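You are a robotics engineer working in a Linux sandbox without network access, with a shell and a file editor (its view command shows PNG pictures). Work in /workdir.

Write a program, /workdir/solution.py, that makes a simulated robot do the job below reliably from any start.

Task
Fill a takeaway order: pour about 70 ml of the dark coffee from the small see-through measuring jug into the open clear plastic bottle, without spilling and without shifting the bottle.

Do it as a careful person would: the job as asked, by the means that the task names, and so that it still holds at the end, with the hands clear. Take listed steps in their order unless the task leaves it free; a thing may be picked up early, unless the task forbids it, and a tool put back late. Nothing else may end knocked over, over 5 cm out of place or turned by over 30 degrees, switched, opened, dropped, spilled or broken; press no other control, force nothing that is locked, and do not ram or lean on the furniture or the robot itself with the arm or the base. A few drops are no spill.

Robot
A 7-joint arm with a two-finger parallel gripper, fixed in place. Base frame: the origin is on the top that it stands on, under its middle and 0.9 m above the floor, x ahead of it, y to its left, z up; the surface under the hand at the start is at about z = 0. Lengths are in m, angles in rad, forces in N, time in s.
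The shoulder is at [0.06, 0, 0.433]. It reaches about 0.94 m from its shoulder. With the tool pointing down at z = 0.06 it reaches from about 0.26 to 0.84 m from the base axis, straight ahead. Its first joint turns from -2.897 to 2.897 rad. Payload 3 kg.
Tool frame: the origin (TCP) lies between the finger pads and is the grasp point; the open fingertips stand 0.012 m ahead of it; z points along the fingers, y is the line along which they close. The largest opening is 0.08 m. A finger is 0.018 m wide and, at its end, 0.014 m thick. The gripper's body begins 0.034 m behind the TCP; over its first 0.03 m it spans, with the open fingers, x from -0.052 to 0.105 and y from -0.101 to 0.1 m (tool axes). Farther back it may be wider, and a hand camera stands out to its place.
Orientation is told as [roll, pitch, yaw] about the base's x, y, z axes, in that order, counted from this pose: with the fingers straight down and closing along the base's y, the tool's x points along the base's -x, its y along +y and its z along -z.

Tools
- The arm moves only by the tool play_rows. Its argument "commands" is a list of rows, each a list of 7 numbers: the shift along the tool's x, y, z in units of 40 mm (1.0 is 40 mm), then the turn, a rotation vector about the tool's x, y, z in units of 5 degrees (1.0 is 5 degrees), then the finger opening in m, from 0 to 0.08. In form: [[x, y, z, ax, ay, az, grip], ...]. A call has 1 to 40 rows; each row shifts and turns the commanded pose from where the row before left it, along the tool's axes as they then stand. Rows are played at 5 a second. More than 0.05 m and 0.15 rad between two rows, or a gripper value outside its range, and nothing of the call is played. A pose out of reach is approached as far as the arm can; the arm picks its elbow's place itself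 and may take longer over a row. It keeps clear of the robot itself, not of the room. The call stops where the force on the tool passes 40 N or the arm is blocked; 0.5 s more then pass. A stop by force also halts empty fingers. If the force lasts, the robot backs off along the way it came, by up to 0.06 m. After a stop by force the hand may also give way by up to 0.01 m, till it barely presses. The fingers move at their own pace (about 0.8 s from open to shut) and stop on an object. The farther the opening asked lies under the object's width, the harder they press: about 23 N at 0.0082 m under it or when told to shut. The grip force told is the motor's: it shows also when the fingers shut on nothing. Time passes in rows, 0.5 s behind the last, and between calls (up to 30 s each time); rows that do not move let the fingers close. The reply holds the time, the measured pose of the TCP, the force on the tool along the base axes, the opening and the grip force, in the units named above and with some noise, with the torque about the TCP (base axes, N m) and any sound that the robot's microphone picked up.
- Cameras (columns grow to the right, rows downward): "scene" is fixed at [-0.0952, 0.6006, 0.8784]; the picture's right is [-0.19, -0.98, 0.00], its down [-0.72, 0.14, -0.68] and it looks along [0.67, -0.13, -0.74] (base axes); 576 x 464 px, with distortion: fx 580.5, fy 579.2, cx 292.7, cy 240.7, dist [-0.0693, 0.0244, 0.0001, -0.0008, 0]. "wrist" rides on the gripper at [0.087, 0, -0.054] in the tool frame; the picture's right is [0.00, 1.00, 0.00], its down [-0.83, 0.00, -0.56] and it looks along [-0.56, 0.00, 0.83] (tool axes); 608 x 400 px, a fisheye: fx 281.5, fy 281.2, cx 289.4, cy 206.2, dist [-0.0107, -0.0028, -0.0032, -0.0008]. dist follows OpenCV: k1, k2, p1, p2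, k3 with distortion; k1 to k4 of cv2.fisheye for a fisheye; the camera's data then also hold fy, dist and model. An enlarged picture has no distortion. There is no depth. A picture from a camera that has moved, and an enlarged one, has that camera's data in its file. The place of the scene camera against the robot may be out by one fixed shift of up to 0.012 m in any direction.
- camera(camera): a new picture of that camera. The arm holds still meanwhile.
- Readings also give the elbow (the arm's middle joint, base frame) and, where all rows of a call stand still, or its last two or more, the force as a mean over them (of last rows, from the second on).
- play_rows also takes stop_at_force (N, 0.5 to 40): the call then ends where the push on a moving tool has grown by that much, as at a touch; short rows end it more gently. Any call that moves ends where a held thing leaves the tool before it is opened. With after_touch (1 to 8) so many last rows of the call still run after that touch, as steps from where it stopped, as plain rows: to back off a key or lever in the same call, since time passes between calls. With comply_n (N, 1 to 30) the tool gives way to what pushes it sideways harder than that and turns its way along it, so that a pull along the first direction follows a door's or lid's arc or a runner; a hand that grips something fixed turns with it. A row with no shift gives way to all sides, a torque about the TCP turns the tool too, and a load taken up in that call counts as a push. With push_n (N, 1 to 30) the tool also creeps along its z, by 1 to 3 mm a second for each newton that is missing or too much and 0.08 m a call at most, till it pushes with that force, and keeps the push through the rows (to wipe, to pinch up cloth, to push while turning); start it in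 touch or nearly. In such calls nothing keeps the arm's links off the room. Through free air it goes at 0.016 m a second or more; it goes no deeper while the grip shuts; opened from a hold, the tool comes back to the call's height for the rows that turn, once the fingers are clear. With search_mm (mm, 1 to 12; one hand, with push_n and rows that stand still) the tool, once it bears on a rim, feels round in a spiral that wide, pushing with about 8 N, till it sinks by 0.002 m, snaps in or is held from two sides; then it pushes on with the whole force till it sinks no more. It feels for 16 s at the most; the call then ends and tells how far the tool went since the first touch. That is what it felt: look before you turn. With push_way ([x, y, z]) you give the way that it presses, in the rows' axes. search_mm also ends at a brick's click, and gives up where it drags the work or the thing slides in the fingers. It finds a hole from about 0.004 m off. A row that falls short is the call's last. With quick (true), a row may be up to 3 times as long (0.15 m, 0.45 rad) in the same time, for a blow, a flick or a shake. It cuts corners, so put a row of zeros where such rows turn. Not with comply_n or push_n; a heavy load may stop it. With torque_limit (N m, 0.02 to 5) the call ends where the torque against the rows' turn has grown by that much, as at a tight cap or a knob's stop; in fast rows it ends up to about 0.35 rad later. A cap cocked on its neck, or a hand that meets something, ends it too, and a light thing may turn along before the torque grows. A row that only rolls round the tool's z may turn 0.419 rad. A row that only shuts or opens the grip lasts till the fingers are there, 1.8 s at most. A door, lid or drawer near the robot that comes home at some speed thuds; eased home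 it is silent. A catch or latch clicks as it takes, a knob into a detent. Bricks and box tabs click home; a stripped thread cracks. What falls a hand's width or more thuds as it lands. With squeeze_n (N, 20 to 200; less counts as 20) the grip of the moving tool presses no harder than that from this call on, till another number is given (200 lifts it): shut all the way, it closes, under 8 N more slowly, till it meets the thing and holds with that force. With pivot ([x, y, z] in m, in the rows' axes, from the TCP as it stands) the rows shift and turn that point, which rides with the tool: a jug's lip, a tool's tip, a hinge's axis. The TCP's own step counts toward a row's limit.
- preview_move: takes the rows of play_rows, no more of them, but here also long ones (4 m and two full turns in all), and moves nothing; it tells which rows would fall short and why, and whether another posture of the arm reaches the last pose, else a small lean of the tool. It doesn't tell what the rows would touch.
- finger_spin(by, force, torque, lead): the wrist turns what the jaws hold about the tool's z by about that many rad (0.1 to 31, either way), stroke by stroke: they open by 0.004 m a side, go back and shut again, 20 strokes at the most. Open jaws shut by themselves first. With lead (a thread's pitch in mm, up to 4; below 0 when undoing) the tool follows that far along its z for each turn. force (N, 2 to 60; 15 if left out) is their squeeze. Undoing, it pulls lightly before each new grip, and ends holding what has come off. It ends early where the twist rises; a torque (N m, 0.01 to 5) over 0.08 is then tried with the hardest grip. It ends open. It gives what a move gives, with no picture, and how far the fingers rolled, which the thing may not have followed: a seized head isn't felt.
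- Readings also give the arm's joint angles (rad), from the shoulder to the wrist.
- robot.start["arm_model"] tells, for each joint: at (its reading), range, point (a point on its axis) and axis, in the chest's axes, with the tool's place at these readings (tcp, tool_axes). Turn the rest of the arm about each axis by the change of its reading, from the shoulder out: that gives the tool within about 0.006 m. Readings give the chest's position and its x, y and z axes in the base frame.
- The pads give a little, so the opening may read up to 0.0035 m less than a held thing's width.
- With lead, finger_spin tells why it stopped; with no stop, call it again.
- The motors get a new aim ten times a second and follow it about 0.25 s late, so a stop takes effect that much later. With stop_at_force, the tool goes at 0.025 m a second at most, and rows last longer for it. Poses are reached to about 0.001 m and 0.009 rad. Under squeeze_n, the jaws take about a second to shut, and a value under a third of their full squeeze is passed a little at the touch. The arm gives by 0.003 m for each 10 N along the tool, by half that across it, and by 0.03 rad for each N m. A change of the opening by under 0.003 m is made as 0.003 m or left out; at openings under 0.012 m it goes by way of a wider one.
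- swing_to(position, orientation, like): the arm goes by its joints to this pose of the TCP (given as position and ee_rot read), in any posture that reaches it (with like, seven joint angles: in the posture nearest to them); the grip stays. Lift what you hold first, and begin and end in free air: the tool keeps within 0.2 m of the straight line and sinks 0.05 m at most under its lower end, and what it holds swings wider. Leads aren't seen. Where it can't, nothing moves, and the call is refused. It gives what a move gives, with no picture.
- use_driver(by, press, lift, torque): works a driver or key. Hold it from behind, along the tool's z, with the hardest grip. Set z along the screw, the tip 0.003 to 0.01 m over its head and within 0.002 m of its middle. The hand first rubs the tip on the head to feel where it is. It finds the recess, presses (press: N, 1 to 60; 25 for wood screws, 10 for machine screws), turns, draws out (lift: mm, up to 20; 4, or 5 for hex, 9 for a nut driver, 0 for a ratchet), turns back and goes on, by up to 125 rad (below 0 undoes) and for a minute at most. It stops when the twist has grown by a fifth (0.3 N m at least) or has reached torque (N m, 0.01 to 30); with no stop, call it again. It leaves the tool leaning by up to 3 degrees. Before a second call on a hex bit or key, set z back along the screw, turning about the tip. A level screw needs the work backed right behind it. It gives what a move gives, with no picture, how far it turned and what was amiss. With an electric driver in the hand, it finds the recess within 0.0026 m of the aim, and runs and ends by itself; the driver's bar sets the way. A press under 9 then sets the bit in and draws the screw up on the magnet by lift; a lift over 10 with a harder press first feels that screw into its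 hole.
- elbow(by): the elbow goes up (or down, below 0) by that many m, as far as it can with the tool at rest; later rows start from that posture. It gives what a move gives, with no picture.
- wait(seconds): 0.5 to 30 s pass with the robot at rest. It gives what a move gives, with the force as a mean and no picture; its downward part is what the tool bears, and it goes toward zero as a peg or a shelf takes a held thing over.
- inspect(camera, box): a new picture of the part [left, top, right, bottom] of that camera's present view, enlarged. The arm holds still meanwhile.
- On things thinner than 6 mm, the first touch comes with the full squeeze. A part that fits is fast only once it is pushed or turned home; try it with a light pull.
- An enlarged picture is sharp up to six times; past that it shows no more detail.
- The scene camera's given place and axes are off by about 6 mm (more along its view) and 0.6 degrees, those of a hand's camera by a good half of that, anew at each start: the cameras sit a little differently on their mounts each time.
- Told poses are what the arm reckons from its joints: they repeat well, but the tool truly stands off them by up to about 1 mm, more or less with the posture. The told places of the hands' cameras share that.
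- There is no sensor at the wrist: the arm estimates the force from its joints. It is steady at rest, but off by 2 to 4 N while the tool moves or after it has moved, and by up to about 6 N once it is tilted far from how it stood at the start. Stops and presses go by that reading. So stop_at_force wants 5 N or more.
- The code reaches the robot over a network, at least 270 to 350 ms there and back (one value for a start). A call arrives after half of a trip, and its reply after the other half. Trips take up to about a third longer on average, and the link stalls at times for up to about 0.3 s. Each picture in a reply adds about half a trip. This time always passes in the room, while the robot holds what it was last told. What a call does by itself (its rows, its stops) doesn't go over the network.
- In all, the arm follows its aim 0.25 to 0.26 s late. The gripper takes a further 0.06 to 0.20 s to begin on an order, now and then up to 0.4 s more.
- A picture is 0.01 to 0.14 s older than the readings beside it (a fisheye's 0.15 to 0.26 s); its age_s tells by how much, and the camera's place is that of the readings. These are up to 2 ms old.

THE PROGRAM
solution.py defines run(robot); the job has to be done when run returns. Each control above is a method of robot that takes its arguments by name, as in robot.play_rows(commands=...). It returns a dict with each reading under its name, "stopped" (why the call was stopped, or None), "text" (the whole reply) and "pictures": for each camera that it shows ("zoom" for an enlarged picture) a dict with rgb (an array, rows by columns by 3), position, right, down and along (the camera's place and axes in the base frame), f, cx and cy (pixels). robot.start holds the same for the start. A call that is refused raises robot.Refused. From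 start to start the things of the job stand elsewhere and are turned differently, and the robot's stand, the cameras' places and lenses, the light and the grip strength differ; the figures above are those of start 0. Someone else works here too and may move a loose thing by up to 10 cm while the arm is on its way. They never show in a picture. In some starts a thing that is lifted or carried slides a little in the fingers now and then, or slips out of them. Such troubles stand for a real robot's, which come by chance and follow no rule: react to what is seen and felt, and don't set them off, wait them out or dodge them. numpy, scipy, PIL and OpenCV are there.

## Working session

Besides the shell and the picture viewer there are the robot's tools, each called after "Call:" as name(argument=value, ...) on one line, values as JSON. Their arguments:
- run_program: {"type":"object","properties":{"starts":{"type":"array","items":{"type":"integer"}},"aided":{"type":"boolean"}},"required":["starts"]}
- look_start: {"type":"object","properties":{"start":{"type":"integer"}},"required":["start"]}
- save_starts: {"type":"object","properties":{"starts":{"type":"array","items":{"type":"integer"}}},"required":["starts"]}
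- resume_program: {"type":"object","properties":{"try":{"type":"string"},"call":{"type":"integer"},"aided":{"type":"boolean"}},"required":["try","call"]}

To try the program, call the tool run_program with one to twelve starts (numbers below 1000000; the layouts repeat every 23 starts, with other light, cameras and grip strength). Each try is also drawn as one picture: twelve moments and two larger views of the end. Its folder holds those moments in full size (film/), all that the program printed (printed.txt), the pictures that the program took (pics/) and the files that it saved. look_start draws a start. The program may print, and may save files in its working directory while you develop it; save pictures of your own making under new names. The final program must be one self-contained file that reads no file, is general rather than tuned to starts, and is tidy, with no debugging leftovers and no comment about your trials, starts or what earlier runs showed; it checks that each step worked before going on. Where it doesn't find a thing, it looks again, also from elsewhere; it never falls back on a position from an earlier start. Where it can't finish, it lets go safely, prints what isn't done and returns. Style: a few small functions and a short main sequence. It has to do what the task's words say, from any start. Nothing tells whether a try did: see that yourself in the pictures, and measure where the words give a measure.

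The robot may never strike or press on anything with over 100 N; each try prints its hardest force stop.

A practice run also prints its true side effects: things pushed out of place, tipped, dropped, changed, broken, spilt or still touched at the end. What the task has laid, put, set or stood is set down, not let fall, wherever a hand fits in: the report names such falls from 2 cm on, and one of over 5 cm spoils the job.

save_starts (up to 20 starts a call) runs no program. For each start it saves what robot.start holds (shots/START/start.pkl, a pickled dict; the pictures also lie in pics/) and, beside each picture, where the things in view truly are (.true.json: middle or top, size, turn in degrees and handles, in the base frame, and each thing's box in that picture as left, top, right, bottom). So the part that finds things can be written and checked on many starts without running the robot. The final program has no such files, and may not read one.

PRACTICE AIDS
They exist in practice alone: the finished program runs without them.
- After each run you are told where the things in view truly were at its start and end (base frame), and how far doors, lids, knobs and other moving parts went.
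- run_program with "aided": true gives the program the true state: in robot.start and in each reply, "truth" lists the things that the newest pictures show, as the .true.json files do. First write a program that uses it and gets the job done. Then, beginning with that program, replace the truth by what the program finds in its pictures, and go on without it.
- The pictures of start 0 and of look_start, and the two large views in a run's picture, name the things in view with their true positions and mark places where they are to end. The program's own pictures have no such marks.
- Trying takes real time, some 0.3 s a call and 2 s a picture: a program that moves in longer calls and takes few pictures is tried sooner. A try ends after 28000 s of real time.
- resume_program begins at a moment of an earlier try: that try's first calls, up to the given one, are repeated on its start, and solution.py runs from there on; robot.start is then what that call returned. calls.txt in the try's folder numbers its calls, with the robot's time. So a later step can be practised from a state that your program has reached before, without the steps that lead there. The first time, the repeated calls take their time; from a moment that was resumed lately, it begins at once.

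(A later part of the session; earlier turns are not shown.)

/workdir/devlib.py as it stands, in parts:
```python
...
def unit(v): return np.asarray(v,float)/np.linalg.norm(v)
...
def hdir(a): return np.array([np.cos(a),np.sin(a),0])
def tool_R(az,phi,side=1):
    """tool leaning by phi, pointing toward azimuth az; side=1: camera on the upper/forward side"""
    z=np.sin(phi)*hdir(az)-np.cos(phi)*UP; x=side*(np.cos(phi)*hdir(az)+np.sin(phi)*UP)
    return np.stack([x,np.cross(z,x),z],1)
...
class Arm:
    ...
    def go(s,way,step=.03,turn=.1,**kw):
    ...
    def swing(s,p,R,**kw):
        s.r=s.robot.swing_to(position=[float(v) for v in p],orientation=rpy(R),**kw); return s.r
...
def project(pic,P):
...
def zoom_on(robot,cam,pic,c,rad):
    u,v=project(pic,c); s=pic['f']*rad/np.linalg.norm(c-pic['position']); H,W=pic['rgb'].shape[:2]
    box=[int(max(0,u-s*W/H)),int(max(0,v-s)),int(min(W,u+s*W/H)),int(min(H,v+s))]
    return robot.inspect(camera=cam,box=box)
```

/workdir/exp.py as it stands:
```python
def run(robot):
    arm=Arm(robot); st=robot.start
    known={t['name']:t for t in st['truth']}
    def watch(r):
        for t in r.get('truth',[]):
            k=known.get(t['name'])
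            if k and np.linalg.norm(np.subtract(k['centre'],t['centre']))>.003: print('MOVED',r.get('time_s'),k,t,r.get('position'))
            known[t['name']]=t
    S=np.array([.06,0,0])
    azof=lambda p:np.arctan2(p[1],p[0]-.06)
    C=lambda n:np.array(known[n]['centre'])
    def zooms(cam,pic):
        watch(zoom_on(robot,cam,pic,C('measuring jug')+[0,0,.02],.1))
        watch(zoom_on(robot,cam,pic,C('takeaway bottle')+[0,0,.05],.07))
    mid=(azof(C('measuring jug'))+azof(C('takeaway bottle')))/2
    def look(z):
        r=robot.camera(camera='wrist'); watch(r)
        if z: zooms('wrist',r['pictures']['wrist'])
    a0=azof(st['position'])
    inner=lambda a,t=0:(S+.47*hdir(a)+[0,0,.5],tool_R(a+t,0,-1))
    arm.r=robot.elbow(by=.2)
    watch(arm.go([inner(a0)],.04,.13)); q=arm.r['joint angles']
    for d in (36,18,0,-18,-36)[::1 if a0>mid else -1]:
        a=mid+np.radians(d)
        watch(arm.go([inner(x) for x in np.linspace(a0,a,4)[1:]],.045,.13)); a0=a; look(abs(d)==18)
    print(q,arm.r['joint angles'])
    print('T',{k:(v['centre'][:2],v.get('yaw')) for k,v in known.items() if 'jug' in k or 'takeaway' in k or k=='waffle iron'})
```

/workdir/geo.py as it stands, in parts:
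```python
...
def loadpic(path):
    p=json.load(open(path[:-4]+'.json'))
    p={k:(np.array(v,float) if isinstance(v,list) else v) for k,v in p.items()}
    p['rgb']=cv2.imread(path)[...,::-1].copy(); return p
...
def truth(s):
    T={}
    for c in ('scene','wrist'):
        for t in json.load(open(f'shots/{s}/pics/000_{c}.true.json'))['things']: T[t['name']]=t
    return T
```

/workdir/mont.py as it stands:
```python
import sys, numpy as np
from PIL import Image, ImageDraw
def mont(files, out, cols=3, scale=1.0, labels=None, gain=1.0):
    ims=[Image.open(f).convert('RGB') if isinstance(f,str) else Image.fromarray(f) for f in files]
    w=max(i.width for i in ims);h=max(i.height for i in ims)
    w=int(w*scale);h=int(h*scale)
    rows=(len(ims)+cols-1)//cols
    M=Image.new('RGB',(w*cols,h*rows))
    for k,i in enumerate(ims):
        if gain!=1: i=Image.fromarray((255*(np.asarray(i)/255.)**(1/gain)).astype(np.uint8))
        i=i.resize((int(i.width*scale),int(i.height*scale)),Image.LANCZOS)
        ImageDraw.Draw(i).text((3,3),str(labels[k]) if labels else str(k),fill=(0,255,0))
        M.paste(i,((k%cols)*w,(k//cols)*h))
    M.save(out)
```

```bash
cd /workdir; head -8 runs/007_start10/calls.txt; head -24 runs/007_start10/printed.txt | grep -E "joint ang|elbow|out of|position" ; cat > kin.py <<'E'
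import numpy as np, pickle
from scipy.spatial.transform import Rotation as Rot
class Kin:
    def __init__(s,start):
        m=start['arm_model']; o=np.array(start['chest position'])
        s.at,s.range=np.array(m['at']),np.array(m['range'])
        s.point=np.array(m['point'])+o; s.axis=np.array(m['axis']); s.axis/=np.linalg.norm(s.axis,axis=1)[:,None]
        s.tcp=np.array(m['tcp'])+o; s.R=Rot.from_matrix(np.array(m['tool_axes']).T).as_matrix()
    def fk(s,q):
        n=len(q); R=np.tile(np.eye(3),(n,1,1)); t=np.zeros((n,3)); P=[];A=[]
        for j in range(7):
            P.append(R@s.point[j]+t); A.append(R@s.axis[j])
            R=R@Rot.from_rotvec(np.outer(q[:,j]-s.at[j],s.axis[j])).as_matrix()
            t=P[-1]-R@s.point[j]
        return R@s.tcp+t,R@s.R,np.stack(P,1),np.stack(A,1)
    def ik(s,q,p,R,iters=3,lam=1e-3):
        for _ in range(iters):
            p0,R0,P,A=s.fk(q)
            e=np.concatenate([p-p0,Rot.from_matrix(R@R0.transpose(0,2,1)).as_rotvec()],1)
            J=np.concatenate([np.cross(A,p0[:,None]-P),A],2).transpose(0,2,1)
            dq=(J.transpose(0,2,1)@np.linalg.solve(J@J.transpose(0,2,1)+lam*np.eye(6),e[...,None]))[...,0]
            q=np.clip(q+dq,*s.range.T)
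        return q
E
cat > t1.py <<'E'
from kin import *; from devlib import *; import geo
for s,q,mid,sgn in ((5,[0.304, -0.279, 0.021, 2.194, 0.009, 1.227, -0.009],None,1),(0,[1.196, -0.279, -0.12, 2.194, -0.033, 1.227, 0.021],None,-1),(10,[0.492, -1.014, 1.096, 2.117, 0.857, 1.628, -0.689],None,-1)):
    st=pickle.load(open(f'shots/{s}/start.pkl','rb')); K=Kin(st); T=geo.truth(s)
    azof=lambda p:np.arctan2(p[1],p[0]-.06)
    mid=(azof(T['measuring jug']['centre'])+azof(T['takeaway bottle']['centre']))/2
    q=np.array([q]); p,R,P,A=K.fk(q); a0=azof(p[0]); print(p,a0)
    end=mid+sgn*np.radians(36) if s!=10 else np.radians(96)
    for a in np.concatenate([np.linspace(a0,mid-sgn*np.radians(36),20),np.linspace(mid-sgn*np.radians(36),end,40)]):
        q=K.ik(q,np.array([.06,0,.5])+.47*hdir(a),tool_R(a,0,-1))
    print(s,q.round(3))
# mast
def ray(s,u,v):
    p=geo.loadpic(f'shots/{s}/pics/000_scene.png'); return p['position'],unit(p['along']+p['right']*(u-p['cx'])/p['f']+p['down']*(v-p['cy'])/p['f'])
for s,u,v in ((5,480,198),(12,500,268),(17,380,115),(10,428,176),(15,519,358)):
    o,d=ray(s,u,v); print(s,(o+d*(.1-o[2])/d[2]).round(3))
E
python3 t1.py
```

```text
1 1.0 s elbow
2 5.1 s play_rows
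3 7.3 s play_rows
4 7.6 s camera
5 9.2 s play_rows
6 9.6 s camera
7 10.0 s inspect
8 10.5 s inspect
position: [0.0096, 0.4666, 0.5]
joint angles: [-0.201, -1.525, 0.956, 2.068, 1.201, 2.077, -0.922]
elbow: [-0.234, 0.1289, 0.4949]
out of reach, approached as far as the arm can: row 3 (row 3: the arm would meet the robot's body; short by 0.005 m and 0.017 rad)
chest position: [0.0, -0.0, 0.4331]
position: [0.0095, 0.4665, 0.4997]
joint angles: [-0.201, -1.527, 0.956, 2.07, 1.201, 2.077, -0.922]
elbow: [-0.2338, 0.128, 0.4939]
out of reach, approached as far as the arm can: row 1 (row 1: the arm would meet the robot's body; short by 0.042 m and 0.087 rad)
[[0.50445969 0.15143698 0.50046845]] 0.3283851184581742
5 [[ 1.003 -0.36   0.661  2.188  0.23   1.251 -0.189]]
[[0.28793494 0.41055842 0.49965886]] 1.063982777391024
0 [[ 0.888 -0.305 -0.409  2.193 -0.127  1.232  0.105]]
[[-0.15529835  0.41809908  0.50100047]] 2.0463289361541084
10 [[ 0.177 -0.931  1.098  2.13   0.795  1.564 -0.643]]
5 [-0.173  0.148  0.1  ]
12 [-0.167  0.188  0.1  ]
17 [-0.175  0.159  0.1  ]
10 [-0.167  0.129  0.1  ]
15 [-0.181  0.184  0.1  ]
```

```bash
cd /workdir; python3 - <<'E'
s=open('exp.py').read()
a=s.index("    arm.r=robot.elbow"); b=s.index("    print('T'")
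s=s[:a]+'''    for d in (36,18,0,-18,-36)[::1 if a0>mid else -1]:
        a=mid+np.radians(d)
        try: watch(arm.swing(*inner(a),like=[a,-.28,0,2.19,0,1.23,0]))
        except robot.Refused as e: print(e)
        look(abs(d)==18)
    print(arm.r['joint angles'])
'''+s[b:]
open('exp.py','w').write(s)
E
cat devlib.py exp.py > solution.py
```

```text
(no output)
```

Call:
run_program(starts=[10,35,13,14,15,16,17,18,19,20,21,22], aided=true)

```text
start 10: the program ran to its end; ended at 6 s after 14 calls; force stops 0; side effects: none; picture: runs/008_start10/film.png
truly, at the start (base frame, m): measuring jug middle [0.399, 0.466, 0.061], turned -177.0 degrees; takeaway bottle middle [0.143, 0.691, 0.084], turned 136.0 degrees
truly, at the end (base frame, m): measuring jug middle [0.399, 0.466, 0.061], turned -177.0 degrees; takeaway bottle middle [0.143, 0.691, 0.084], turned 136.0 degrees
it found no way there; nothing moved
it found no way there; nothing moved
it found no way there; nothing moved
it found no way there; nothing moved
it found no way there; nothing moved
[0.773, -0.829, 0.962, 2.229, 0.653, 1.491, 1.482]
T {'measuring jug': ([0.399, 0.466], -177.0), 'takeaway bottle': ([0.143, 0.691], 136.0)}

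start 35: the program ran to its end; ended at 15 s after 14 calls; force stops 0; side effects: none; picture: runs/008_start35/film.png
truly, at the start (base frame, m): measuring jug middle [0.142, 0.614, 0.061], turned -82.0 degrees; takeaway bottle middle [0.272, 0.598, 0.084], turned -124.0 degrees; waffle iron lid middle [0.361, 0.182, 0.227], turned to -0.0 degrees (shut 0.0, open 86.0); pastry brush middle [0.587, 0.243, 0.319], turned 12.0 degrees; butter lump middle [0.547, 0.179, 0.31], turned -90.0 degrees; steel dish middle [0.552, 0.202, 0.3], turned -90.0 degrees; waffle iron middle [0.392, 0.182, 0.14], turned -90.0 degrees; waffle heat dial middle [0.182, 0.281, 0.064], turned to 0.0 degrees (shut 0.0, open 210.0)
truly, at the end (base frame, m): measuring jug middle [0.142, 0.614, 0.061], turned -82.0 degrees; takeaway bottle middle [0.272, 0.598, 0.084], turned -124.0 degrees
truly, parts that move: waffle iron lid turns from 0 (shut) to 86 (open) degrees: -0 at the start, -0 to -0 on the way, -0 at the end; waffle heat dial turns from 0 (shut) to 210 (open) degrees: 0 at the start, 0 to 0 on the way, 0 at the end
[1.904, -0.283, 0.054, 2.199, 0.014, 1.22, -0.014]
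T {'measuring jug': ([0.142, 0.614], -82.0), 'takeaway bottle': ([0.272, 0.598], -124.0), 'waffle iron': ([0.392, 0.182], -90.0)}

start 13: the program ran to its end; ended at 14 s after 14 calls; force stops 0; side effects: none; picture: runs/008_start13/film.png
truly, at the start (base frame, m): measuring jug middle [0.138, 0.582, 0.061], turned 159.0 degrees; takeaway bottle middle [0.505, 0.502, 0.084], turned -3.0 degrees; waffle iron lid middle [0.361, 0.182, 0.227], turned to -0.0 degrees (shut 0.0, open 86.0); butter lump middle [0.547, 0.179, 0.31], turned -90.0 degrees; steel dish middle [0.552, 0.202, 0.3], turned -90.0 degrees; pastry brush middle [0.587, 0.243, 0.319], turned 12.0 degrees; waffle iron middle [0.392, 0.182, 0.14], turned -90.0 degrees; waffle heat dial middle [0.182, 0.281, 0.064], turned to 0.0 degrees (shut 0.0, open 210.0)
truly, at the end (base frame, m): measuring jug middle [0.138, 0.582, 0.061], turned 159.0 degrees; takeaway bottle middle [0.505, 0.502, 0.084], turned -3.0 degrees
truly, parts that move: waffle iron lid turns from 0 (shut) to 86 (open) degrees: -0 at the start, -0 to -0 on the way, -0 at the end; waffle heat dial turns from 0 (shut) to 210 (open) degrees: 0 at the start, 0 to 0 on the way, 0 at the end
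[1.707, -0.279, 0.056, 2.194, 0.016, 1.227, -0.016]
T {'measuring jug': ([0.138, 0.582], 159.0), 'takeaway bottle': ([0.505, 0.502], -3.0), 'waffle iron': ([0.392, 0.182], -90.0)}

start 14: the program ran to its end; ended at 14 s after 14 calls; force stops 0; side effects: none; picture: runs/008_start14/film.png
truly, at the start (base frame, m): measuring jug middle [0.172, 0.568, 0.061], turned -116.0 degrees; takeaway bottle middle [0.441, 0.714, 0.084], turned -90.0 degrees; waffle iron lid middle [0.361, 0.132, 0.227], turned to -0.0 degrees (shut 0.0, open 86.0); steel dish middle [0.552, 0.152, 0.3], turned -90.0 degrees; butter lump middle [0.547, 0.129, 0.31], turned -90.0 degrees; waffle heat dial middle [0.182, 0.231, 0.064], turned to 0.0 degrees (shut 0.0, open 210.0)
truly, at the end (base frame, m): measuring jug middle [0.172, 0.568, 0.061], turned -116.0 degrees; takeaway bottle middle [0.441, 0.714, 0.084], turned -90.0 degrees
truly, parts that move: waffle iron lid turns from 0 (shut) to 86 (open) degrees: -0 at the start, -0 to -0 on the way, -0 at the end; waffle heat dial turns from 0 (shut) to 210 (open) degrees: 0 at the start, 0 to 0 on the way, 0 at the end
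[1.794, -0.279, 0.058, 2.196, 0.014, 1.225, -0.014]
T {'measuring jug': ([0.172, 0.568], -116.0), 'takeaway bottle': ([0.441, 0.714], -90.0), 'waffle iron': ([0.392, 0.132], -90.0)}

start 15: the program ran to its end; ended at 14 s after 14 calls; force stops 0; side effects: none; picture: runs/008_start15/film.png
truly, at the start (base frame, m): measuring jug middle [0.484, 0.461, 0.061], turned 40.0 degrees; takeaway bottle middle [0.161, 0.532, 0.084], turned -82.0 degrees; waffle heat dial middle [0.182, 0.231, 0.064], turned to 0.0 degrees (shut 0.0, open 210.0)
truly, at the end (base frame, m): measuring jug middle [0.484, 0.461, 0.061], turned 40.0 degrees; takeaway bottle middle [0.161, 0.532, 0.084], turned -82.0 degrees; pastry brush middle [0.587, 0.193, 0.319], turned 12.0 degrees; butter lump middle [0.547, 0.129, 0.31], turned -90.0 degrees; steel dish middle [0.552, 0.152, 0.3], turned -90.0 degrees; waffle iron lid middle [0.361, 0.132, 0.227], turned to -0.0 degrees (shut 0.0, open 86.0); waffle iron middle [0.392, 0.132, 0.14], turned -90.0 degrees
truly, parts that move: waffle heat dial turns from 0 (shut) to 210 (open) degrees: 0 at the start, 0 to 0 on the way, 0 at the end; waffle iron lid turns from 0 (shut) to 86 (open) degrees: -0 at the start, -0 to -0 on the way, -0 at the end
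[0.463, -0.278, 0.012, 2.196, 0.01, 1.222, -0.003]
T {'measuring jug': ([0.484, 0.461], 40.0), 'takeaway bottle': ([0.161, 0.532], -82.0), 'waffle iron': ([0.392, 0.132], -90.0)}

start 16: the program ran to its end; ended at 13 s after 14 calls; force stops 0; side effects: none; picture: runs/008_start16/film.png
truly, at the start (base frame, m): measuring jug middle [0.493, 0.479, 0.061], turned 6.0 degrees; takeaway bottle middle [0.23, 0.576, 0.084], turned -53.0 degrees; butter lump middle [0.547, 0.179, 0.31], turned -90.0 degrees; steel dish middle [0.552, 0.202, 0.3], turned -90.0 degrees; pastry brush middle [0.587, 0.243, 0.319], turned 12.0 degrees; waffle iron lid middle [0.361, 0.182, 0.227], turned to -0.0 degrees (shut 0.0, open 86.0); waffle iron middle [0.392, 0.182, 0.14], turned -90.0 degrees; waffle heat dial middle [0.182, 0.281, 0.064], turned to 0.0 degrees (shut 0.0, open 210.0)
truly, at the end (base frame, m): measuring jug middle [0.493, 0.479, 0.061], turned 6.0 degrees; takeaway bottle middle [0.23, 0.576, 0.084], turned -53.0 degrees
truly, parts that move: waffle iron lid turns from 0 (shut) to 86 (open) degrees: -0 at the start, -0 to -0 on the way, -0 at the end; waffle heat dial turns from 0 (shut) to 210 (open) degrees: 0 at the start, 0 to 0 on the way, 0 at the end
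[1.627, -0.278, 0.058, 2.194, 0.014, 1.227, -0.01]
T {'measuring jug': ([0.493, 0.479], 6.0), 'takeaway bottle': ([0.23, 0.576], -53.0), 'waffle iron': ([0.392, 0.182], -90.0)}

start 17: the program ran to its end; ended at 16 s after 14 calls; force stops 0; side effects: none; picture: runs/008_start17/film.png
truly, at the start (base frame, m): measuring jug middle [0.36, 0.411, 0.061], turned 48.0 degrees; takeaway bottle middle [0.311, 0.617, 0.084], turned 146.0 degrees
truly, at the end (base frame, m): measuring jug middle [0.36, 0.411, 0.061], turned 48.0 degrees; takeaway bottle middle [0.311, 0.617, 0.084], turned 146.0 degrees; pastry brush middle [0.587, 0.193, 0.319], turned 12.0 degrees; butter lump middle [0.547, 0.129, 0.31], turned -90.0 degrees; steel dish middle [0.552, 0.152, 0.3], turned -90.0 degrees; waffle iron lid middle [0.361, 0.132, 0.227], turned to -0.0 degrees (shut 0.0, open 86.0); waffle iron middle [0.392, 0.132, 0.14], turned -90.0 degrees
truly, parts that move: waffle iron lid turns from 0 (shut) to 86 (open) degrees: -0 at the start, -0 to -0 on the way, -0 at the end
[0.424, -0.279, 0.01, 2.197, 0.002, 1.223, -0.002]
T {'measuring jug': ([0.36, 0.411], 48.0), 'takeaway bottle': ([0.311, 0.617], 146.0), 'waffle iron': ([0.392, 0.132], -90.0)}

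start 18: the program ran to its end; ended at 15 s after 14 calls; force stops 0; side effects: none; picture: runs/008_start18/film.png
truly, at the start (base frame, m): measuring jug middle [0.324, 0.536, 0.061], turned 35.0 degrees; takeaway bottle middle [0.478, 0.492, 0.084], turned 49.0 degrees; waffle iron lid middle [0.361, 0.182, 0.227], turned to -0.0 degrees (shut 0.0, open 86.0); pastry brush middle [0.587, 0.243, 0.319], turned 12.0 degrees; steel dish middle [0.552, 0.202, 0.3], turned -90.0 degrees; butter lump middle [0.547, 0.179, 0.31], turned -90.0 degrees; waffle heat dial middle [0.182, 0.281, 0.064], turned to 0.0 degrees (shut 0.0, open 210.0)
truly, at the end (base frame, m): measuring jug middle [0.324, 0.536, 0.061], turned 35.0 degrees; takeaway bottle middle [0.478, 0.492, 0.084], turned 49.0 degrees; butter lump middle [0.547, 0.179, 0.31], turned -90.0 degrees; steel dish middle [0.552, 0.202, 0.3], turned -90.0 degrees; pastry brush middle [0.587, 0.243, 0.319], turned 12.0 degrees; waffle iron lid middle [0.361, 0.182, 0.227], turned to -0.0 degrees (shut 0.0, open 86.0); waffle iron middle [0.392, 0.182, 0.14], turned -90.0 degrees
truly, parts that move: waffle iron lid turns from 0 (shut) to 86 (open) degrees: -0 at the start, -0 to -0 on the way, -0 at the end; waffle heat dial turns from 0 (shut) to 210 (open) degrees: 0 at the start, 0 to 0 on the way, 0 at the end
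[0.358, -0.279, 0.003, 2.194, 0.0, 1.23, -0.003]
T {'measuring jug': ([0.324, 0.536], 35.0), 'takeaway bottle': ([0.478, 0.492], 49.0), 'waffle iron': ([0.392, 0.182], -90.0)}

start 19: the program ran to its end; ended at 14 s after 14 calls; force stops 0; side effects: none; picture: runs/008_start19/film.png
truly, at the start (base frame, m): measuring jug middle [0.223, 0.565, 0.061], turned 18.0 degrees; takeaway bottle middle [0.527, 0.453, 0.084], turned 5.0 degrees
truly, at the end (base frame, m): measuring jug middle [0.223, 0.565, 0.061], turned 18.0 degrees; takeaway bottle middle [0.527, 0.453, 0.084], turned 5.0 degrees; butter lump middle [0.547, 0.129, 0.31], turned -90.0 degrees; pastry brush middle [0.587, 0.193, 0.319], turned 12.0 degrees; steel dish middle [0.552, 0.152, 0.3], turned -90.0 degrees; waffle iron lid middle [0.361, 0.132, 0.227], turned to -0.0 degrees (shut 0.0, open 86.0); waffle iron middle [0.392, 0.132, 0.14], turned -90.0 degrees
truly, parts that move: waffle iron lid turns from 0 (shut) to 86 (open) degrees: -0 at the start, -0 to -0 on the way, -0 at the end
[0.414, -0.279, -0.012, 2.196, -0.003, 1.223, 0.002]
T {'measuring jug': ([0.223, 0.565], 18.0), 'takeaway bottle': ([0.527, 0.453], 5.0), 'waffle iron': ([0.392, 0.132], -90.0)}

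start 20: the program ran to its end; ended at 15 s after 14 calls; force stops 0; side effects: none; picture: runs/008_start20/film.png
truly, at the start (base frame, m): measuring jug middle [0.174, 0.49, 0.061], turned -61.0 degrees; takeaway bottle middle [0.194, 0.802, 0.084], turned 21.0 degrees
truly, at the end (base frame, m): measuring jug middle [0.174, 0.49, 0.061], turned -61.0 degrees; takeaway bottle middle [0.194, 0.802, 0.084], turned 21.0 degrees; pastry brush middle [0.587, 0.243, 0.319], turned 12.0 degrees; butter lump middle [0.547, 0.179, 0.31], turned -90.0 degrees; steel dish middle [0.552, 0.202, 0.3], turned -90.0 degrees; waffle iron lid middle [0.361, 0.182, 0.227], turned to -0.0 degrees (shut 0.0, open 86.0); waffle iron middle [0.392, 0.182, 0.14], turned -90.0 degrees
truly, parts that move: waffle iron lid turns from 0 (shut) to 86 (open) degrees: -0 at the start, -0 to -0 on the way, -0 at the end
[0.747, -0.278, 0.0, 2.192, 0.0, 1.229, 0.0]
T {'measuring jug': ([0.174, 0.49], -61.0), 'takeaway bottle': ([0.194, 0.802], 21.0), 'waffle iron': ([0.392, 0.182], -90.0)}

start 21: the program ran to its end; ended at 15 s after 14 calls; force stops 0; side effects: none; picture: runs/008_start21/film.png
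truly, at the start (base frame, m): measuring jug middle [0.195, 0.492, 0.061], turned -140.0 degrees; takeaway bottle middle [0.195, 0.663, 0.084], turned 0.0 degrees; waffle iron lid middle [0.361, 0.182, 0.227], turned to -0.0 degrees (shut 0.0, open 86.0); waffle heat dial middle [0.182, 0.281, 0.064], turned to 0.0 degrees (shut 0.0, open 210.0); pastry brush middle [0.587, 0.243, 0.319], turned 12.0 degrees; steel dish middle [0.552, 0.202, 0.3], turned -90.0 degrees; butter lump middle [0.547, 0.179, 0.31], turned -90.0 degrees
truly, at the end (base frame, m): measuring jug middle [0.195, 0.492, 0.061], turned -140.0 degrees; takeaway bottle middle [0.195, 0.663, 0.084], turned 0.0 degrees
truly, parts that move: waffle iron lid turns from 0 (shut) to 86 (open) degrees: -0 at the start, -0 to -0 on the way, -0 at the end; waffle heat dial turns from 0 (shut) to 210 (open) degrees: 0 at the start, 0 to 0 on the way, 0 at the end
[1.904, -0.278, 0.054, 2.194, 0.014, 1.225, -0.016]
T {'measuring jug': ([0.195, 0.492], -140.0), 'takeaway bottle': ([0.195, 0.663], 0.0), 'waffle iron': ([0.392, 0.182], -90.0)}

start 22: the program ran to its end; ended at 13 s after 14 calls; force stops 0; side effects: none; picture: runs/008_start22/film.png
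truly, at the start (base frame, m): measuring jug middle [0.201, 0.541, 0.061], turned 36.0 degrees; takeaway bottle middle [0.594, 0.58, 0.084], turned 95.0 degrees; pastry brush middle [0.587, 0.193, 0.319], turned 12.0 degrees; butter lump middle [0.547, 0.129, 0.31], turned -90.0 degrees; steel dish middle [0.552, 0.152, 0.3], turned -90.0 degrees; waffle iron lid middle [0.361, 0.132, 0.227], turned to -0.0 degrees (shut 0.0, open 86.0); waffle iron middle [0.392, 0.132, 0.14], turned -90.0 degrees
truly, at the end (base frame, m): measuring jug middle [0.201, 0.541, 0.061], turned 36.0 degrees; takeaway bottle middle [0.594, 0.58, 0.084], turned 95.0 degrees
truly, parts that move: waffle iron lid turns from 0 (shut) to 86 (open) degrees: -0 at the start, -0 to -0 on the way, -0 at the end
[1.614, -0.279, 0.077, 2.192, 0.021, 1.227, -0.017]
T {'measuring jug': ([0.201, 0.541], 36.0), 'takeaway bottle': ([0.594, 0.58], 95.0), 'waffle iron': ([0.392, 0.132], -90.0)}
```

```bash
cd /workdir; cat > exp.py <<'E'
def run(robot):
    arm=Arm(robot); st=robot.start
    S=np.array([.06,0,0])
    inner=lambda a,t=0:(S+.47*hdir(a)+[0,0,.5],tool_R(a+t,0,-1))
    r=robot.elbow(by=.1); arm.r=r; print(r['text'])
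    for k in range(6):
        p,R=arm.pose
        arm.go([(p+[.05,0.01,0],R)]); print(arm.r['joint angles'],arm.r['elbow'])
        a=np.arctan2(p[1],p[0]-.06)-.2
        try:
            arm.swing(*inner(a),like=[a,-.28,0,2.19,0,1.23,0]); print('ok',k,arm.r['joint angles']); break
        except robot.Refused as e: print(e)
    known={t['name']:t for t in st['truth']}
    azof=lambda p:np.arctan2(p[1],p[0]-.06)
    C=lambda n:np.array(known[n]['centre'])
    mid=(azof(C('measuring jug'))+azof(C('takeaway bottle')))/2
    for d in (36,18,0,-18,-36):
        a=mid+np.radians(d)
        try: arm.swing(*inner(a),like=[a,-.28,0,2.19,0,1.23,0])
        except robot.Refused as e: print(e)
        pic=robot.camera(camera='wrist')['pictures']['wrist']
        if abs(d)==18:
            zoom_on(robot,'wrist',pic,C('measuring jug')+[0,0,.02],.1); zoom_on(robot,'wrist',pic,C('takeaway bottle')+[0,0,.05],.07)
E
cat devlib.py exp.py > solution.py
```

```text
(no output)
```

Call:
run_program(starts=[10], aided=true)

```text
start 10: the program ran to its end; ended at 18 s after 27 calls; force stops 0; side effects: none; picture: runs/009_start10/film.png
truly, at the start (base frame, m): measuring jug middle [0.399, 0.466, 0.061], turned -177.0 degrees; takeaway bottle middle [0.143, 0.691, 0.084], turned 136.0 degrees
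truly, at the end (base frame, m): measuring jug middle [0.399, 0.466, 0.061], turned -177.0 degrees; takeaway bottle middle [0.143, 0.691, 0.084], turned 136.0 degrees
 turn about the tool's z of: [1.222, 0.0]
chest position: [0.0, -0.0, 0.4331]
chest axes: [[1.0, 0.0, 0.0], [0.0, 1.0, 0.0], [0.0, 0.0, 1.0]]
[-0.105, -1.672, 0.829, 2.18, 1.18, 2.227, 0.764] [-0.2519, 0.094, 0.457]
it found no way there; nothing moved
short 0.051088354837477395 0.002 time_s: 8.3
position: [-0.0348, 0.4068, 0.5084]
ee_rot: [0.0, 0.0, 0.0]
force: [-0.3, -1.4, 0.2]
torque: [0.29, 0.17, -0.01]
grip_width: 0.08
finger_force: 0.2
joint angles: [-0.103, -1.672, 0.829, 2.18, 1.18, 2.227, 0.764]
elbow: [-0.2522, 0.0938, 0.4559]
out of reach, approached as far as the arm can: row 1 (row 1: the arm would meet the robot's body; short by 0.025 m and 0.0 rad)
joints allow a turn about the tool's z of: [1.222, 0.0]
chest position: [0.0, -0.0, 0.4331]
chest axes: [[1.0, 0.0, 0.0], [0.0, 1.0, 0.0], [0.0, 0.0, 1.0]]
[-0.103, -1.672, 0.829, 2.18, 1.18, 2.227, 0.764] [-0.2522, 0.0938, 0.4559]
it found no way there; nothing moved
short 0.050990195135927854 0.0 time_s: 9.7
position: [-0.0348, 0.4068, 0.5084]
ee_rot: [0.0, 0.0, 0.0]
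force: [-0.3, -1.5, -0.2]
torque: [0.31, 0.16, -0.01]
grip_width: 0.08
finger_force: 0.0
joint angles: [-0.103, -1.672, 0.829, 2.18, 1.18, 2.227, 0.764]
elbow: [-0.2522, 0.0938, 0.4559]
out of reach, approached as far as the arm can: row 1 (row 1: the arm would meet the robot's body; short by 0.025 m and 0.0 rad)
joints allow a turn about the tool's z of: [1.222, 0.0]
chest position: [0.0, -0.0, 0.4331]
chest axes: [[1.0, 0.0, 0.0], [0.0, 1.0, 0.0], [0.0, 0.0, 1.0]]
[-0.103, -1.672, 0.829, 2.18, 1.18, 2.227, 0.764] [-0.2522, 0.0938, 0.4559]
it found no way there; nothing moved
short 0.050990195135927854 0.0 time_s: 11.1
position: [-0.0348, 0.4068, 0.5084]
ee_rot: [0.0, 0.0, 0.0]
force: [-0.3, -1.6, 0.0]
torque: [0.31, 0.17, -0.01]
grip_width: 0.08
finger_force: 0.0
joint angles: [-0.103, -1.672, 0.829, 2.18, 1.18, 2.227, 0.764]
elbow: [-0.2522, 0.0938, 0.4559]
out of reach, approached as far as the arm can: row 1 (row 1: the arm would meet the robot's body; short by 0.025 m and 0.0 rad)
joints allow a turn about the tool's z of: [1.222, 0.0]
chest position: [0.0, -0.0, 0.4331]
chest axes: [[1.0, 0.0, 0.0], [0.0, 1.0, 0.0], [0.0, 0.0, 1.0]]
[-0.103, -1.672, 0.829, 2.18, 1.18, 2.227, 0.764] [-0.2522, 0.0938, 0.4559]
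it found no way there; nothing moved
it found no way there; nothing moved
it found no way there; nothing moved
it found no way there; nothing moved
it found no way there; nothing moved
it found no way there; nothing moved
```

```bash
cd /workdir; head -24 runs/009_start10/printed.txt | cut -c1-200| grep -E "joint ang|elbow|out of|^position|^\[" ; python3 -c "
from mont import *
import glob
f=sorted(glob.glob('runs/009_start10/film/*.png'))
mont([f[0],f[-1],'shots/33/pics/000_scene.png','shots/27/pics/000_scene.png','shots/36/pics/000_scene.png','shots/34/pics/000_scene.png'],'viz/a.png',3,0.9,gain=1.5)"
```

```text
position: [-0.1389, 0.3864, 0.5088]
joint angles: [0.773, -0.829, 0.962, 2.229, 0.653, 1.491, 1.482]
elbow: [-0.131, -0.0918, 0.681]
out of reach, approached as far as the arm can: row 1
[0.316, -1.297, 0.967, 2.206, 0.972, 1.857, 1.079] [-0.238, -0.026, 0.5629]
[-0.099, -1.676, 0.827, 2.178, 1.185, 2.231, 0.771] [-0.253, 0.0919, 0.4559]
position: [-0.0347, 0.4068, 0.5085]
joint angles: [-0.105, -1.672, 0.829, 2.18, 1.18, 2.227, 0.764]
```

View /workdir/viz/a.png

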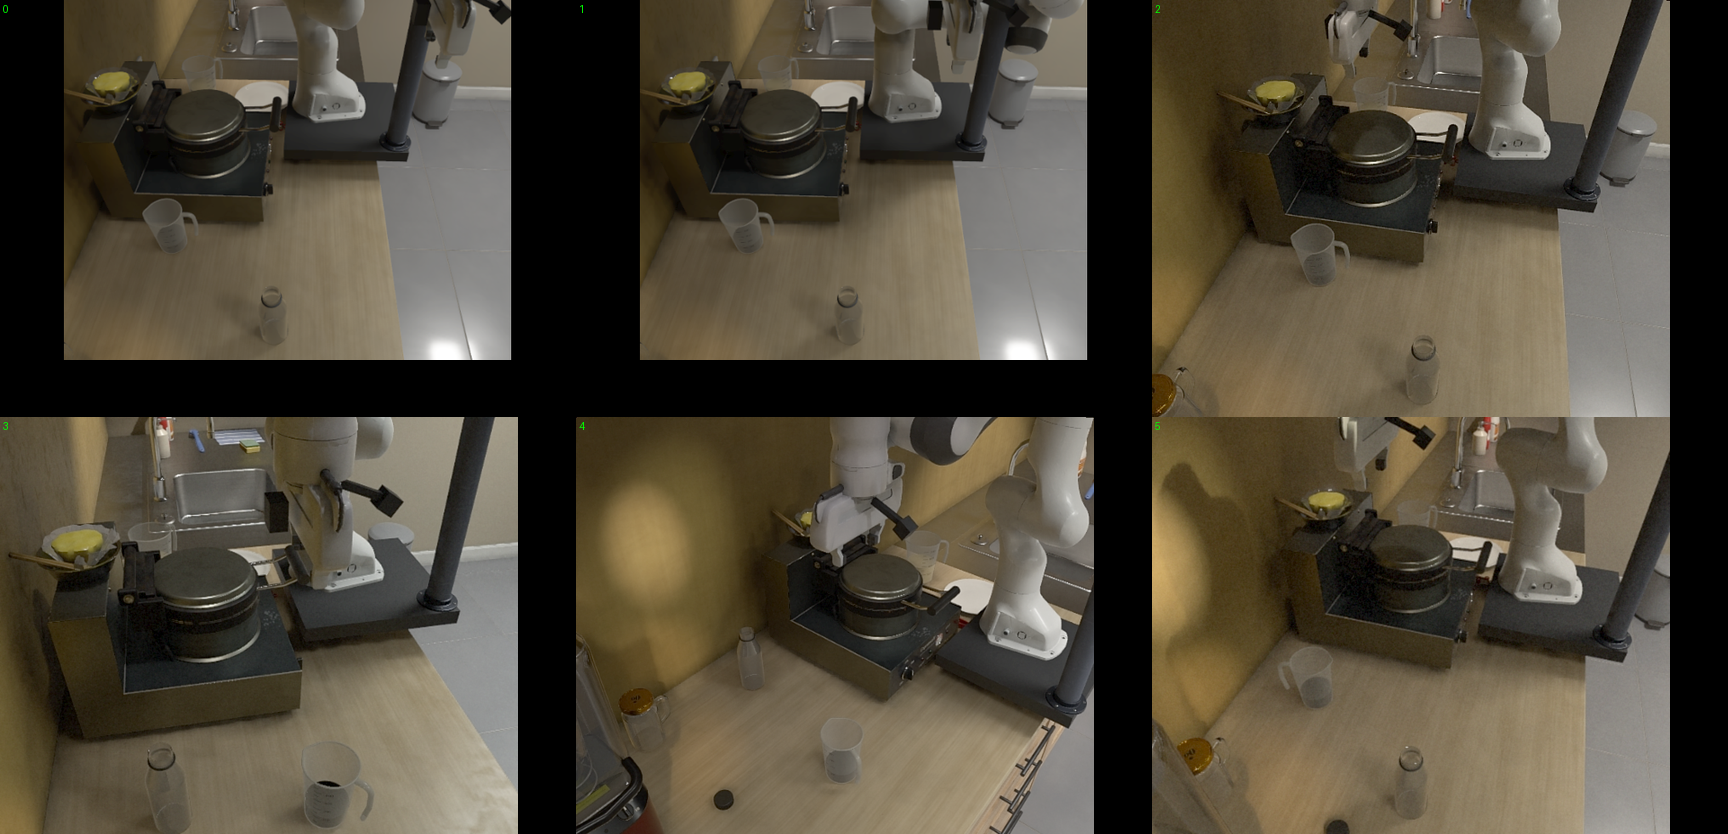

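```bash
cd /workdir; cat > t1.py <<'E'
from kin import *; from devlib import *; import geo
from mont import *
def ray(s,u,v):
    p=geo.loadpic(f'shots/{s}/pics/000_scene.png'); return p['position'],unit(p['along']+p['right']*(u-p['cx'])/p['f']+p['down']*(v-p['cy'])/p['f'])
A=np.zeros((3,3));b=np.zeros(3)
for s,u,v in ((5,480,198),(12,500,268),(17,380,115),(10,428,176),(15,519,358),(33,478,210),(27,486,203),(36,545,320),(34,512,245)):
    o,d=ray(s,u,v); M=np.eye(3)-np.outer(d,d); A+=M;b+=M@o
foot=np.linalg.solve(A,b); print(foot)
st=pickle.load(open(f'shots/10/start.pkl','rb')); K=Kin(st)
for q in ([0.773, -0.829, 0.962, 2.229, 0.653, 1.491, 1.482],[0.316, -1.297, 0.967, 2.206, 0.972, 1.857, 1.079],[-0.105, -1.672, 0.829, 2.18, 1.18, 2.227, 0.764],[-0.201, -1.525, 0.956, 2.068, 1.201, 2.077, -0.922],[0.07, -1.651, 0.916, 2.265, 1.248, 2.143, 0.077],[0.225, -1.454, 0.988, 2.26, 1.082, 1.925, 0.033]):
    p,R,P,Ax=K.fk(np.array([q])); print(P[0,[2,3,4,6]].round(3).tolist(),Ax[0,3].round(2))
ims=[]
for s in (12,15,19):
    p=geo.loadpic(f'shots/{s}/pics/000_scene.png'); im=(255*(p['rgb']/255)**.6).astype(np.uint8)
    for z in np.arange(0,1,.1): cv2.circle(im,tuple(int(x) for x in project(p,np.array([*foot[:2],z]))),2,(0,255,0),-1)
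    ims.append(im)
mont(ims,'viz/a.png',3,.8)
E
python3 t1.py
```

```text
[-0.16841402  0.15891561  0.09146132]
[[-0.107, -0.163, 0.647], [-0.131, -0.092, 0.681], [-0.147, 0.299, 0.716], [-0.139, 0.387, 0.609]] [-0.8   0.02 -0.6 ]
[[-0.229, -0.095, 0.519], [-0.238, -0.026, 0.564], [-0.13, 0.319, 0.716], [-0.089, 0.397, 0.609]] [-0.39  0.47 -0.79]
[[-0.253, 0.033, 0.401], [-0.252, 0.094, 0.457], [-0.098, 0.346, 0.715], [-0.035, 0.407, 0.608]] [ 0.14  0.66 -0.73]
[[-0.249, 0.063, 0.448], [-0.234, 0.129, 0.495], [-0.054, 0.406, 0.707], [0.009, 0.467, 0.6]] [ 0.08  0.57 -0.82]
[[-0.254, -0.022, 0.408], [-0.263, 0.043, 0.458], [-0.118, 0.33, 0.684], [-0.07, 0.4, 0.575]] [ 0.02  0.61 -0.79]
[[-0.246, -0.07, 0.47], [-0.256, -0.002, 0.515], [-0.125, 0.327, 0.685], [-0.075, 0.4, 0.578]] [-0.22  0.51 -0.83]
```

View /workdir/viz/a.png

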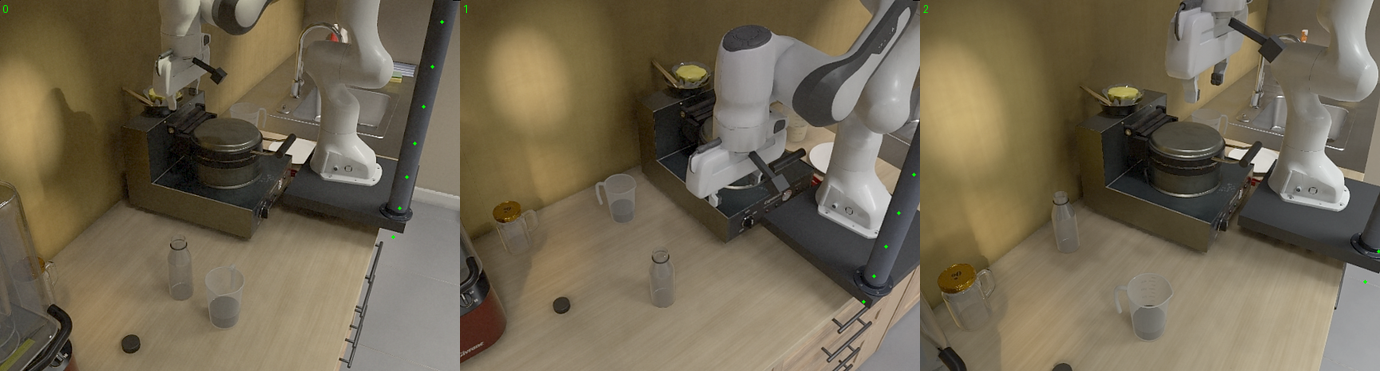

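```bash
cd /workdir; cat > trueroom.py <<'E'
import numpy as np, geo
WY={0:.232,1:.232,2:.182,3:.132,4:.182,5:.182,6:.132,7:None,8:.182,9:.132,10:.232,11:.132,12:.182,13:.182,14:.132,15:.132,16:.182,17:.132,18:.182,19:.132,20:.182,21:.182,22:.132}
def true_height(s,X,Y):
    w=WY[s%23]
    if w is None:
        c,sn=np.cos(np.pi/4),np.sin(np.pi/4); dx,dy=X-.476,Y+.077
        X,Y=.392+c*dx-sn*dy,sn*dx+c*dy
    else: Y=Y-w
    H=np.zeros_like(X)
    def box(x0,x1,y0,y1,h): H[(X>x0)&(X<x1)&(Y>y0)&(Y<y1)&(H<h)]=h
    def cyl(x,y,r,h): H[(np.hypot(X-x,Y-y)<r)&(H<h)]=h
    box(.19,.594,-.17,.17,.115); box(.47,.594,-.17,.17,.28); cyl(.55,.02,.085,.36); cyl(.36,0,.125,.26); box(.15,.26,-.06,.06,.25)
    box(.28,.52,.72,.93,.47); cyl(.55,.605,.04,.135); box(.54,.56,.52,.6,.1); cyl(.29,.608,.019,.016); box(.645,9,-9,9,2)
    return H
def true_things(s):
    T=geo.truth(s); j=T['measuring jug']; az=np.radians(j['yaw'])+np.pi
    return np.array([j['centre'][0]+.016*np.cos(az),j['centre'][1]+.016*np.sin(az),az]),np.array(T['takeaway bottle']['centre'][:2])
E
cat > plan0.py <<'E'
import numpy as np, pickle, sys, time
from scipy import ndimage as ndi
from kin import *; from trueroom import *
UP=np.array([0,0,1.])
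def rotz(a): return Rot.from_rotvec(np.multiply.outer(a,UP)).as_matrix()
def roty(a): return Rot.from_rotvec(np.multiply.outer(a,[0,1.,0])).as_matrix()
DOWN=np.diag([1.,-1,-1])
def toolR(az,phi): return rotz(az)@roty(-phi)@DOWN
LIP=np.array([.049,0,.121])
HAND=np.array([[0,y,-.064,.034] for y in(-.072,-.025,.025,.072)]+[[-.028,0,-.085,.026],[.087,0,-.056,.026],[.06,0,-.1,.02],[0,0,-.13,.06],[0,0,-.2,.055],[0,0,-.26,.05],[0,.02,-.015,.014],[0,-.02,-.015,.014]])
JUG=np.array([[0,0,.03,.04],[0,0,.09,.046]])
G0=np.array([-.5,-.3,0]);RES=.01
def sdf_of(H):
    occ=np.arange(90)*RES<H[...,None]
    return (ndi.distance_transform_edt(~occ)-ndi.distance_transform_edt(occ))*RES
def bottle_dist(P,B):
    r=np.linalg.norm(P[...,:2]-B,axis=-1); z=P[...,2]
    d=lambda R,h:np.hypot(np.maximum(r-R,0),np.maximum(z-h,0))
    return np.minimum(d(.03,.125),d(.02,.168))
def sim(K,sdf,B,q,poses,jug=None):
    n=len(q); clear=np.full(n,1.); err=np.zeros(n); lim=np.full(n,9.)
    for i,(p,R) in enumerate(poses):
        q=K.ik(q,p,R,2,1e-4); p0,R0,P,A=K.fk(q)
        err=np.maximum(err,np.linalg.norm(p-p0,axis=1)+.1*np.linalg.norm(R-R0,axis=(1,2)))
        m=np.minimum(q-K.range[:,0],K.range[:,1]-q); m[:,3]=np.minimum(m[:,3],q[:,3]-.55); lim=np.minimum(lim,m.min(1))
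        C=[p[:,None]+HAND[:,:3]@R.transpose(0,2,1),P[:,5:6],(P[:,5]-.1*A[:,4])[:,None],(P[:,5]-.2*A[:,4])[:,None]]; rad=[HAND[:,3],[.085,.1,.08]]
        C=np.concatenate(C,1); rad=np.concatenate(rad)
        d=np.minimum(ndi.map_coordinates(sdf,((C-G0)/RES).transpose(2,0,1),order=1,mode='nearest')-.005,bottle_dist(C,B))
        d=np.minimum(d,C[...,2])-rad
        clear=np.minimum(clear,d.min(1))
        if jug is not None:
            pj,Rj,withb=jug[i]; C=pj[:,None]+JUG[:,:3]@Rj.transpose(0,2,1)
            d=ndi.map_coordinates(sdf,((C-G0)/RES).transpose(2,0,1),order=1,mode='nearest')-.005
            if withb: d=np.minimum(d,bottle_dist(C,B)+.02)
            clear=np.minimum(clear,(d-JUG[:,3]).min(1))
    return q,clear,err,lim
def lerp(a,b,n): return [a+(b-a)*t for t in np.linspace(0,1,n+1)[1:]]
wrap=lambda a:(a+np.pi)%(2*np.pi)-np.pi
def plan(s,J=None,B=None,verbose=True):
    st=pickle.load(open(f'shots/{s}/start.pkl','rb')); K=Kin(st)
    if J is None: J,B=true_things(s)
    X,Y=np.meshgrid(G0[0]+np.arange(160)*RES,G0[1]+np.arange(160)*RES,indexing='ij')
    sdf=sdf_of(true_height(s,X,Y))
    a=np.arctan2(J[1],J[0]-.06)
    grasps=[(0,f) for f in(0,10,20,30,40,50,60)]+[(d,f) for d in(-50,-25,25,50) for f in(40,60)]
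    c=np.array([(d,f,t,h) for d,f in grasps for t in(0,1) for h in(.04,.19)],float); n=len(c)
    de,phi=np.radians(c[:,0]),np.radians(c[:,1]); g=np.where(de[:,None]==0,[-.066,0,.105],[-.069,0,.087])
    Rg=toolR(de,phi); Rj=rotz(J[2]); pg=np.r_[J[:2],0]+g@Rj.T; R=Rj@Rg
    turn=wrap(J[2]+de-a-np.pi); turn=turn-c[:,2]*2*np.pi*np.sign(turn)
    s0=np.tile([.06+.47*np.cos(a),.47*np.sin(a),.5,a+np.pi,0],(n,1))
    pre=np.c_[pg-.05*R[:,:,2],a+np.pi+turn,phi]; hov=pre+[0,0,.15,0,0]
    way=lerp(s0,hov,20)+lerp(hov,pre,4)+lerp(pre,np.c_[pg,pre[:,3:]],3)
    q=np.tile([a,-.28,0,2.19,0,1.23,0],(n,1))
    q,c1,e1,l1=sim(K,sdf,B,q,[(w[:,:3],toolR(w[:,3],w[:,4])) for w in way])
    idx=np.array([(i,k,t) for i in range(n) if e1[i]<.003 and c1[i]>-.01 for k in range(24) for t in(0,1)])
    if not len(idx): print(s,'no grasp'); return
    i=idx[:,0]; az=idx[:,1]*np.pi/12; turn=wrap(az-J[2]); turn=turn-idx[:,2]*2*np.pi*np.sign(turn); m=len(i); z=np.zeros(m)
    lip0=np.r_[J[:2],0]+Rj@LIP; u=np.c_[np.cos(az),np.sin(az)]
    w0=np.tile([*lip0,J[2],0],(m,1)); w1=w0+np.c_[z,z,c[i,3],z,z]
    w2=np.c_[B-.05*u,np.maximum(w1[:,2],.2),J[2]+turn,z]; w3=np.c_[B-.02*u,z+.19,J[2]+turn,z+.8]; w4=np.c_[B-.003*u,z+.18,J[2]+turn,z+1.1]; w5=w4+[0,0,0,0,.35]
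    w1b=w2.copy(); w1b[:,2]=w1[:,2]
    way=lerp(w0,w1,3)+lerp(w1,w1b,20)+lerp(w1b,w2,1); k=len(way); way+=lerp(w2,w3,6)+lerp(w3,w4,3)+lerp(w4,w5,3)
    poses=[];jug=[]
    for j,w in enumerate(way):
        Rw=rotz(w[:,3])@roty(w[:,4]); o=w[:,:3]-Rw@LIP
        poses.append((o+(Rw@g[i][...,None])[...,0],Rw@Rg[i])); jug.append((o,Rw,j<k))
    q2,c2,e2,l2=sim(K,sdf,B,q[i],poses,jug)
    cl=np.minimum(c1[i],c2); lim=np.minimum(l1[i],l2); ok=(e2<.003)&(lim>.05)
    out=[]
    for d,f in grasps:
        sel=ok&(c[i,0]==d)&(c[i,1]==f)
        if sel.any() and cl[sel].max()>0.005: out.append('%d/%d:%d(%d)'%(d,f,cl[sel].max()*1000,len(set(idx[sel&(cl>min(.02,cl[sel].max()-.003)),1]))))
    print(s,' '.join(out))
if __name__=='__main__':
    for s in range(23): plan(s)
E
time python3 plan0.py
```

```text
0 25/60:60(3) 50/60:21(1)
1 0/10:24(1) 0/20:11(1)
2 
3 0/0:10(12)
4 0/10:18(1) 0/20:48(1) 0/30:28(1) 0/40:49(3) 0/50:74(6) -25/40:74(5) 25/40:74(5) 25/60:74(4) 50/60:74(3)
5 0/0:20(4) 0/10:36(2) 0/20:40(4) 0/30:34(3) 50/40:48(5)
6 50/60:38(1)
7 -50/40:7(1)
8 0/0:20(11) 0/10:36(8) 0/20:52(6) 0/30:48(7) 0/40:36(6) 0/50:28(6) 0/60:24(6) -50/40:14(5) -25/40:36(8) -25/60:6(7) 25/40:43(5) 25/60:16(5)
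9 0/10:18(1) -50/60:8(1)
10 -50/40:12(1) -50/60:16(3)
11 0/0:20(5) 0/10:17(5)
12 0/50:7(1) -50/40:58(6) -50/60:71(6) -25/40:53(7)
13 0/50:12(1) 0/60:41(6) -50/40:14(1) -25/40:37(1) 25/40:51(2) 25/60:74(5) 50/60:18(1)
14 -50/60:33(1)
15 0/0:20(10) 0/10:27(11)
16 
17 0/0:20(4) 0/10:36(5) 0/20:54(6) 0/30:52(5) 0/40:47(6) 0/50:42(5) -25/40:16(7) 25/40:30(6) 50/40:26(4)
18 0/20:5(1)
19 0/20:8(1) -50/40:33(1)
20 
21 0/0:20(9) 0/10:36(5) 0/20:29(4) 0/30:23(4) 0/40:16(6) 0/50:10(6) 0/60:5(6) -50/40:63(2) -50/60:74(4) -25/40:29(4) -25/60:36(7) 25/40:9(5)
22 
real	0m15.726s
user	0m14.934s
sys	0m0.929s
```

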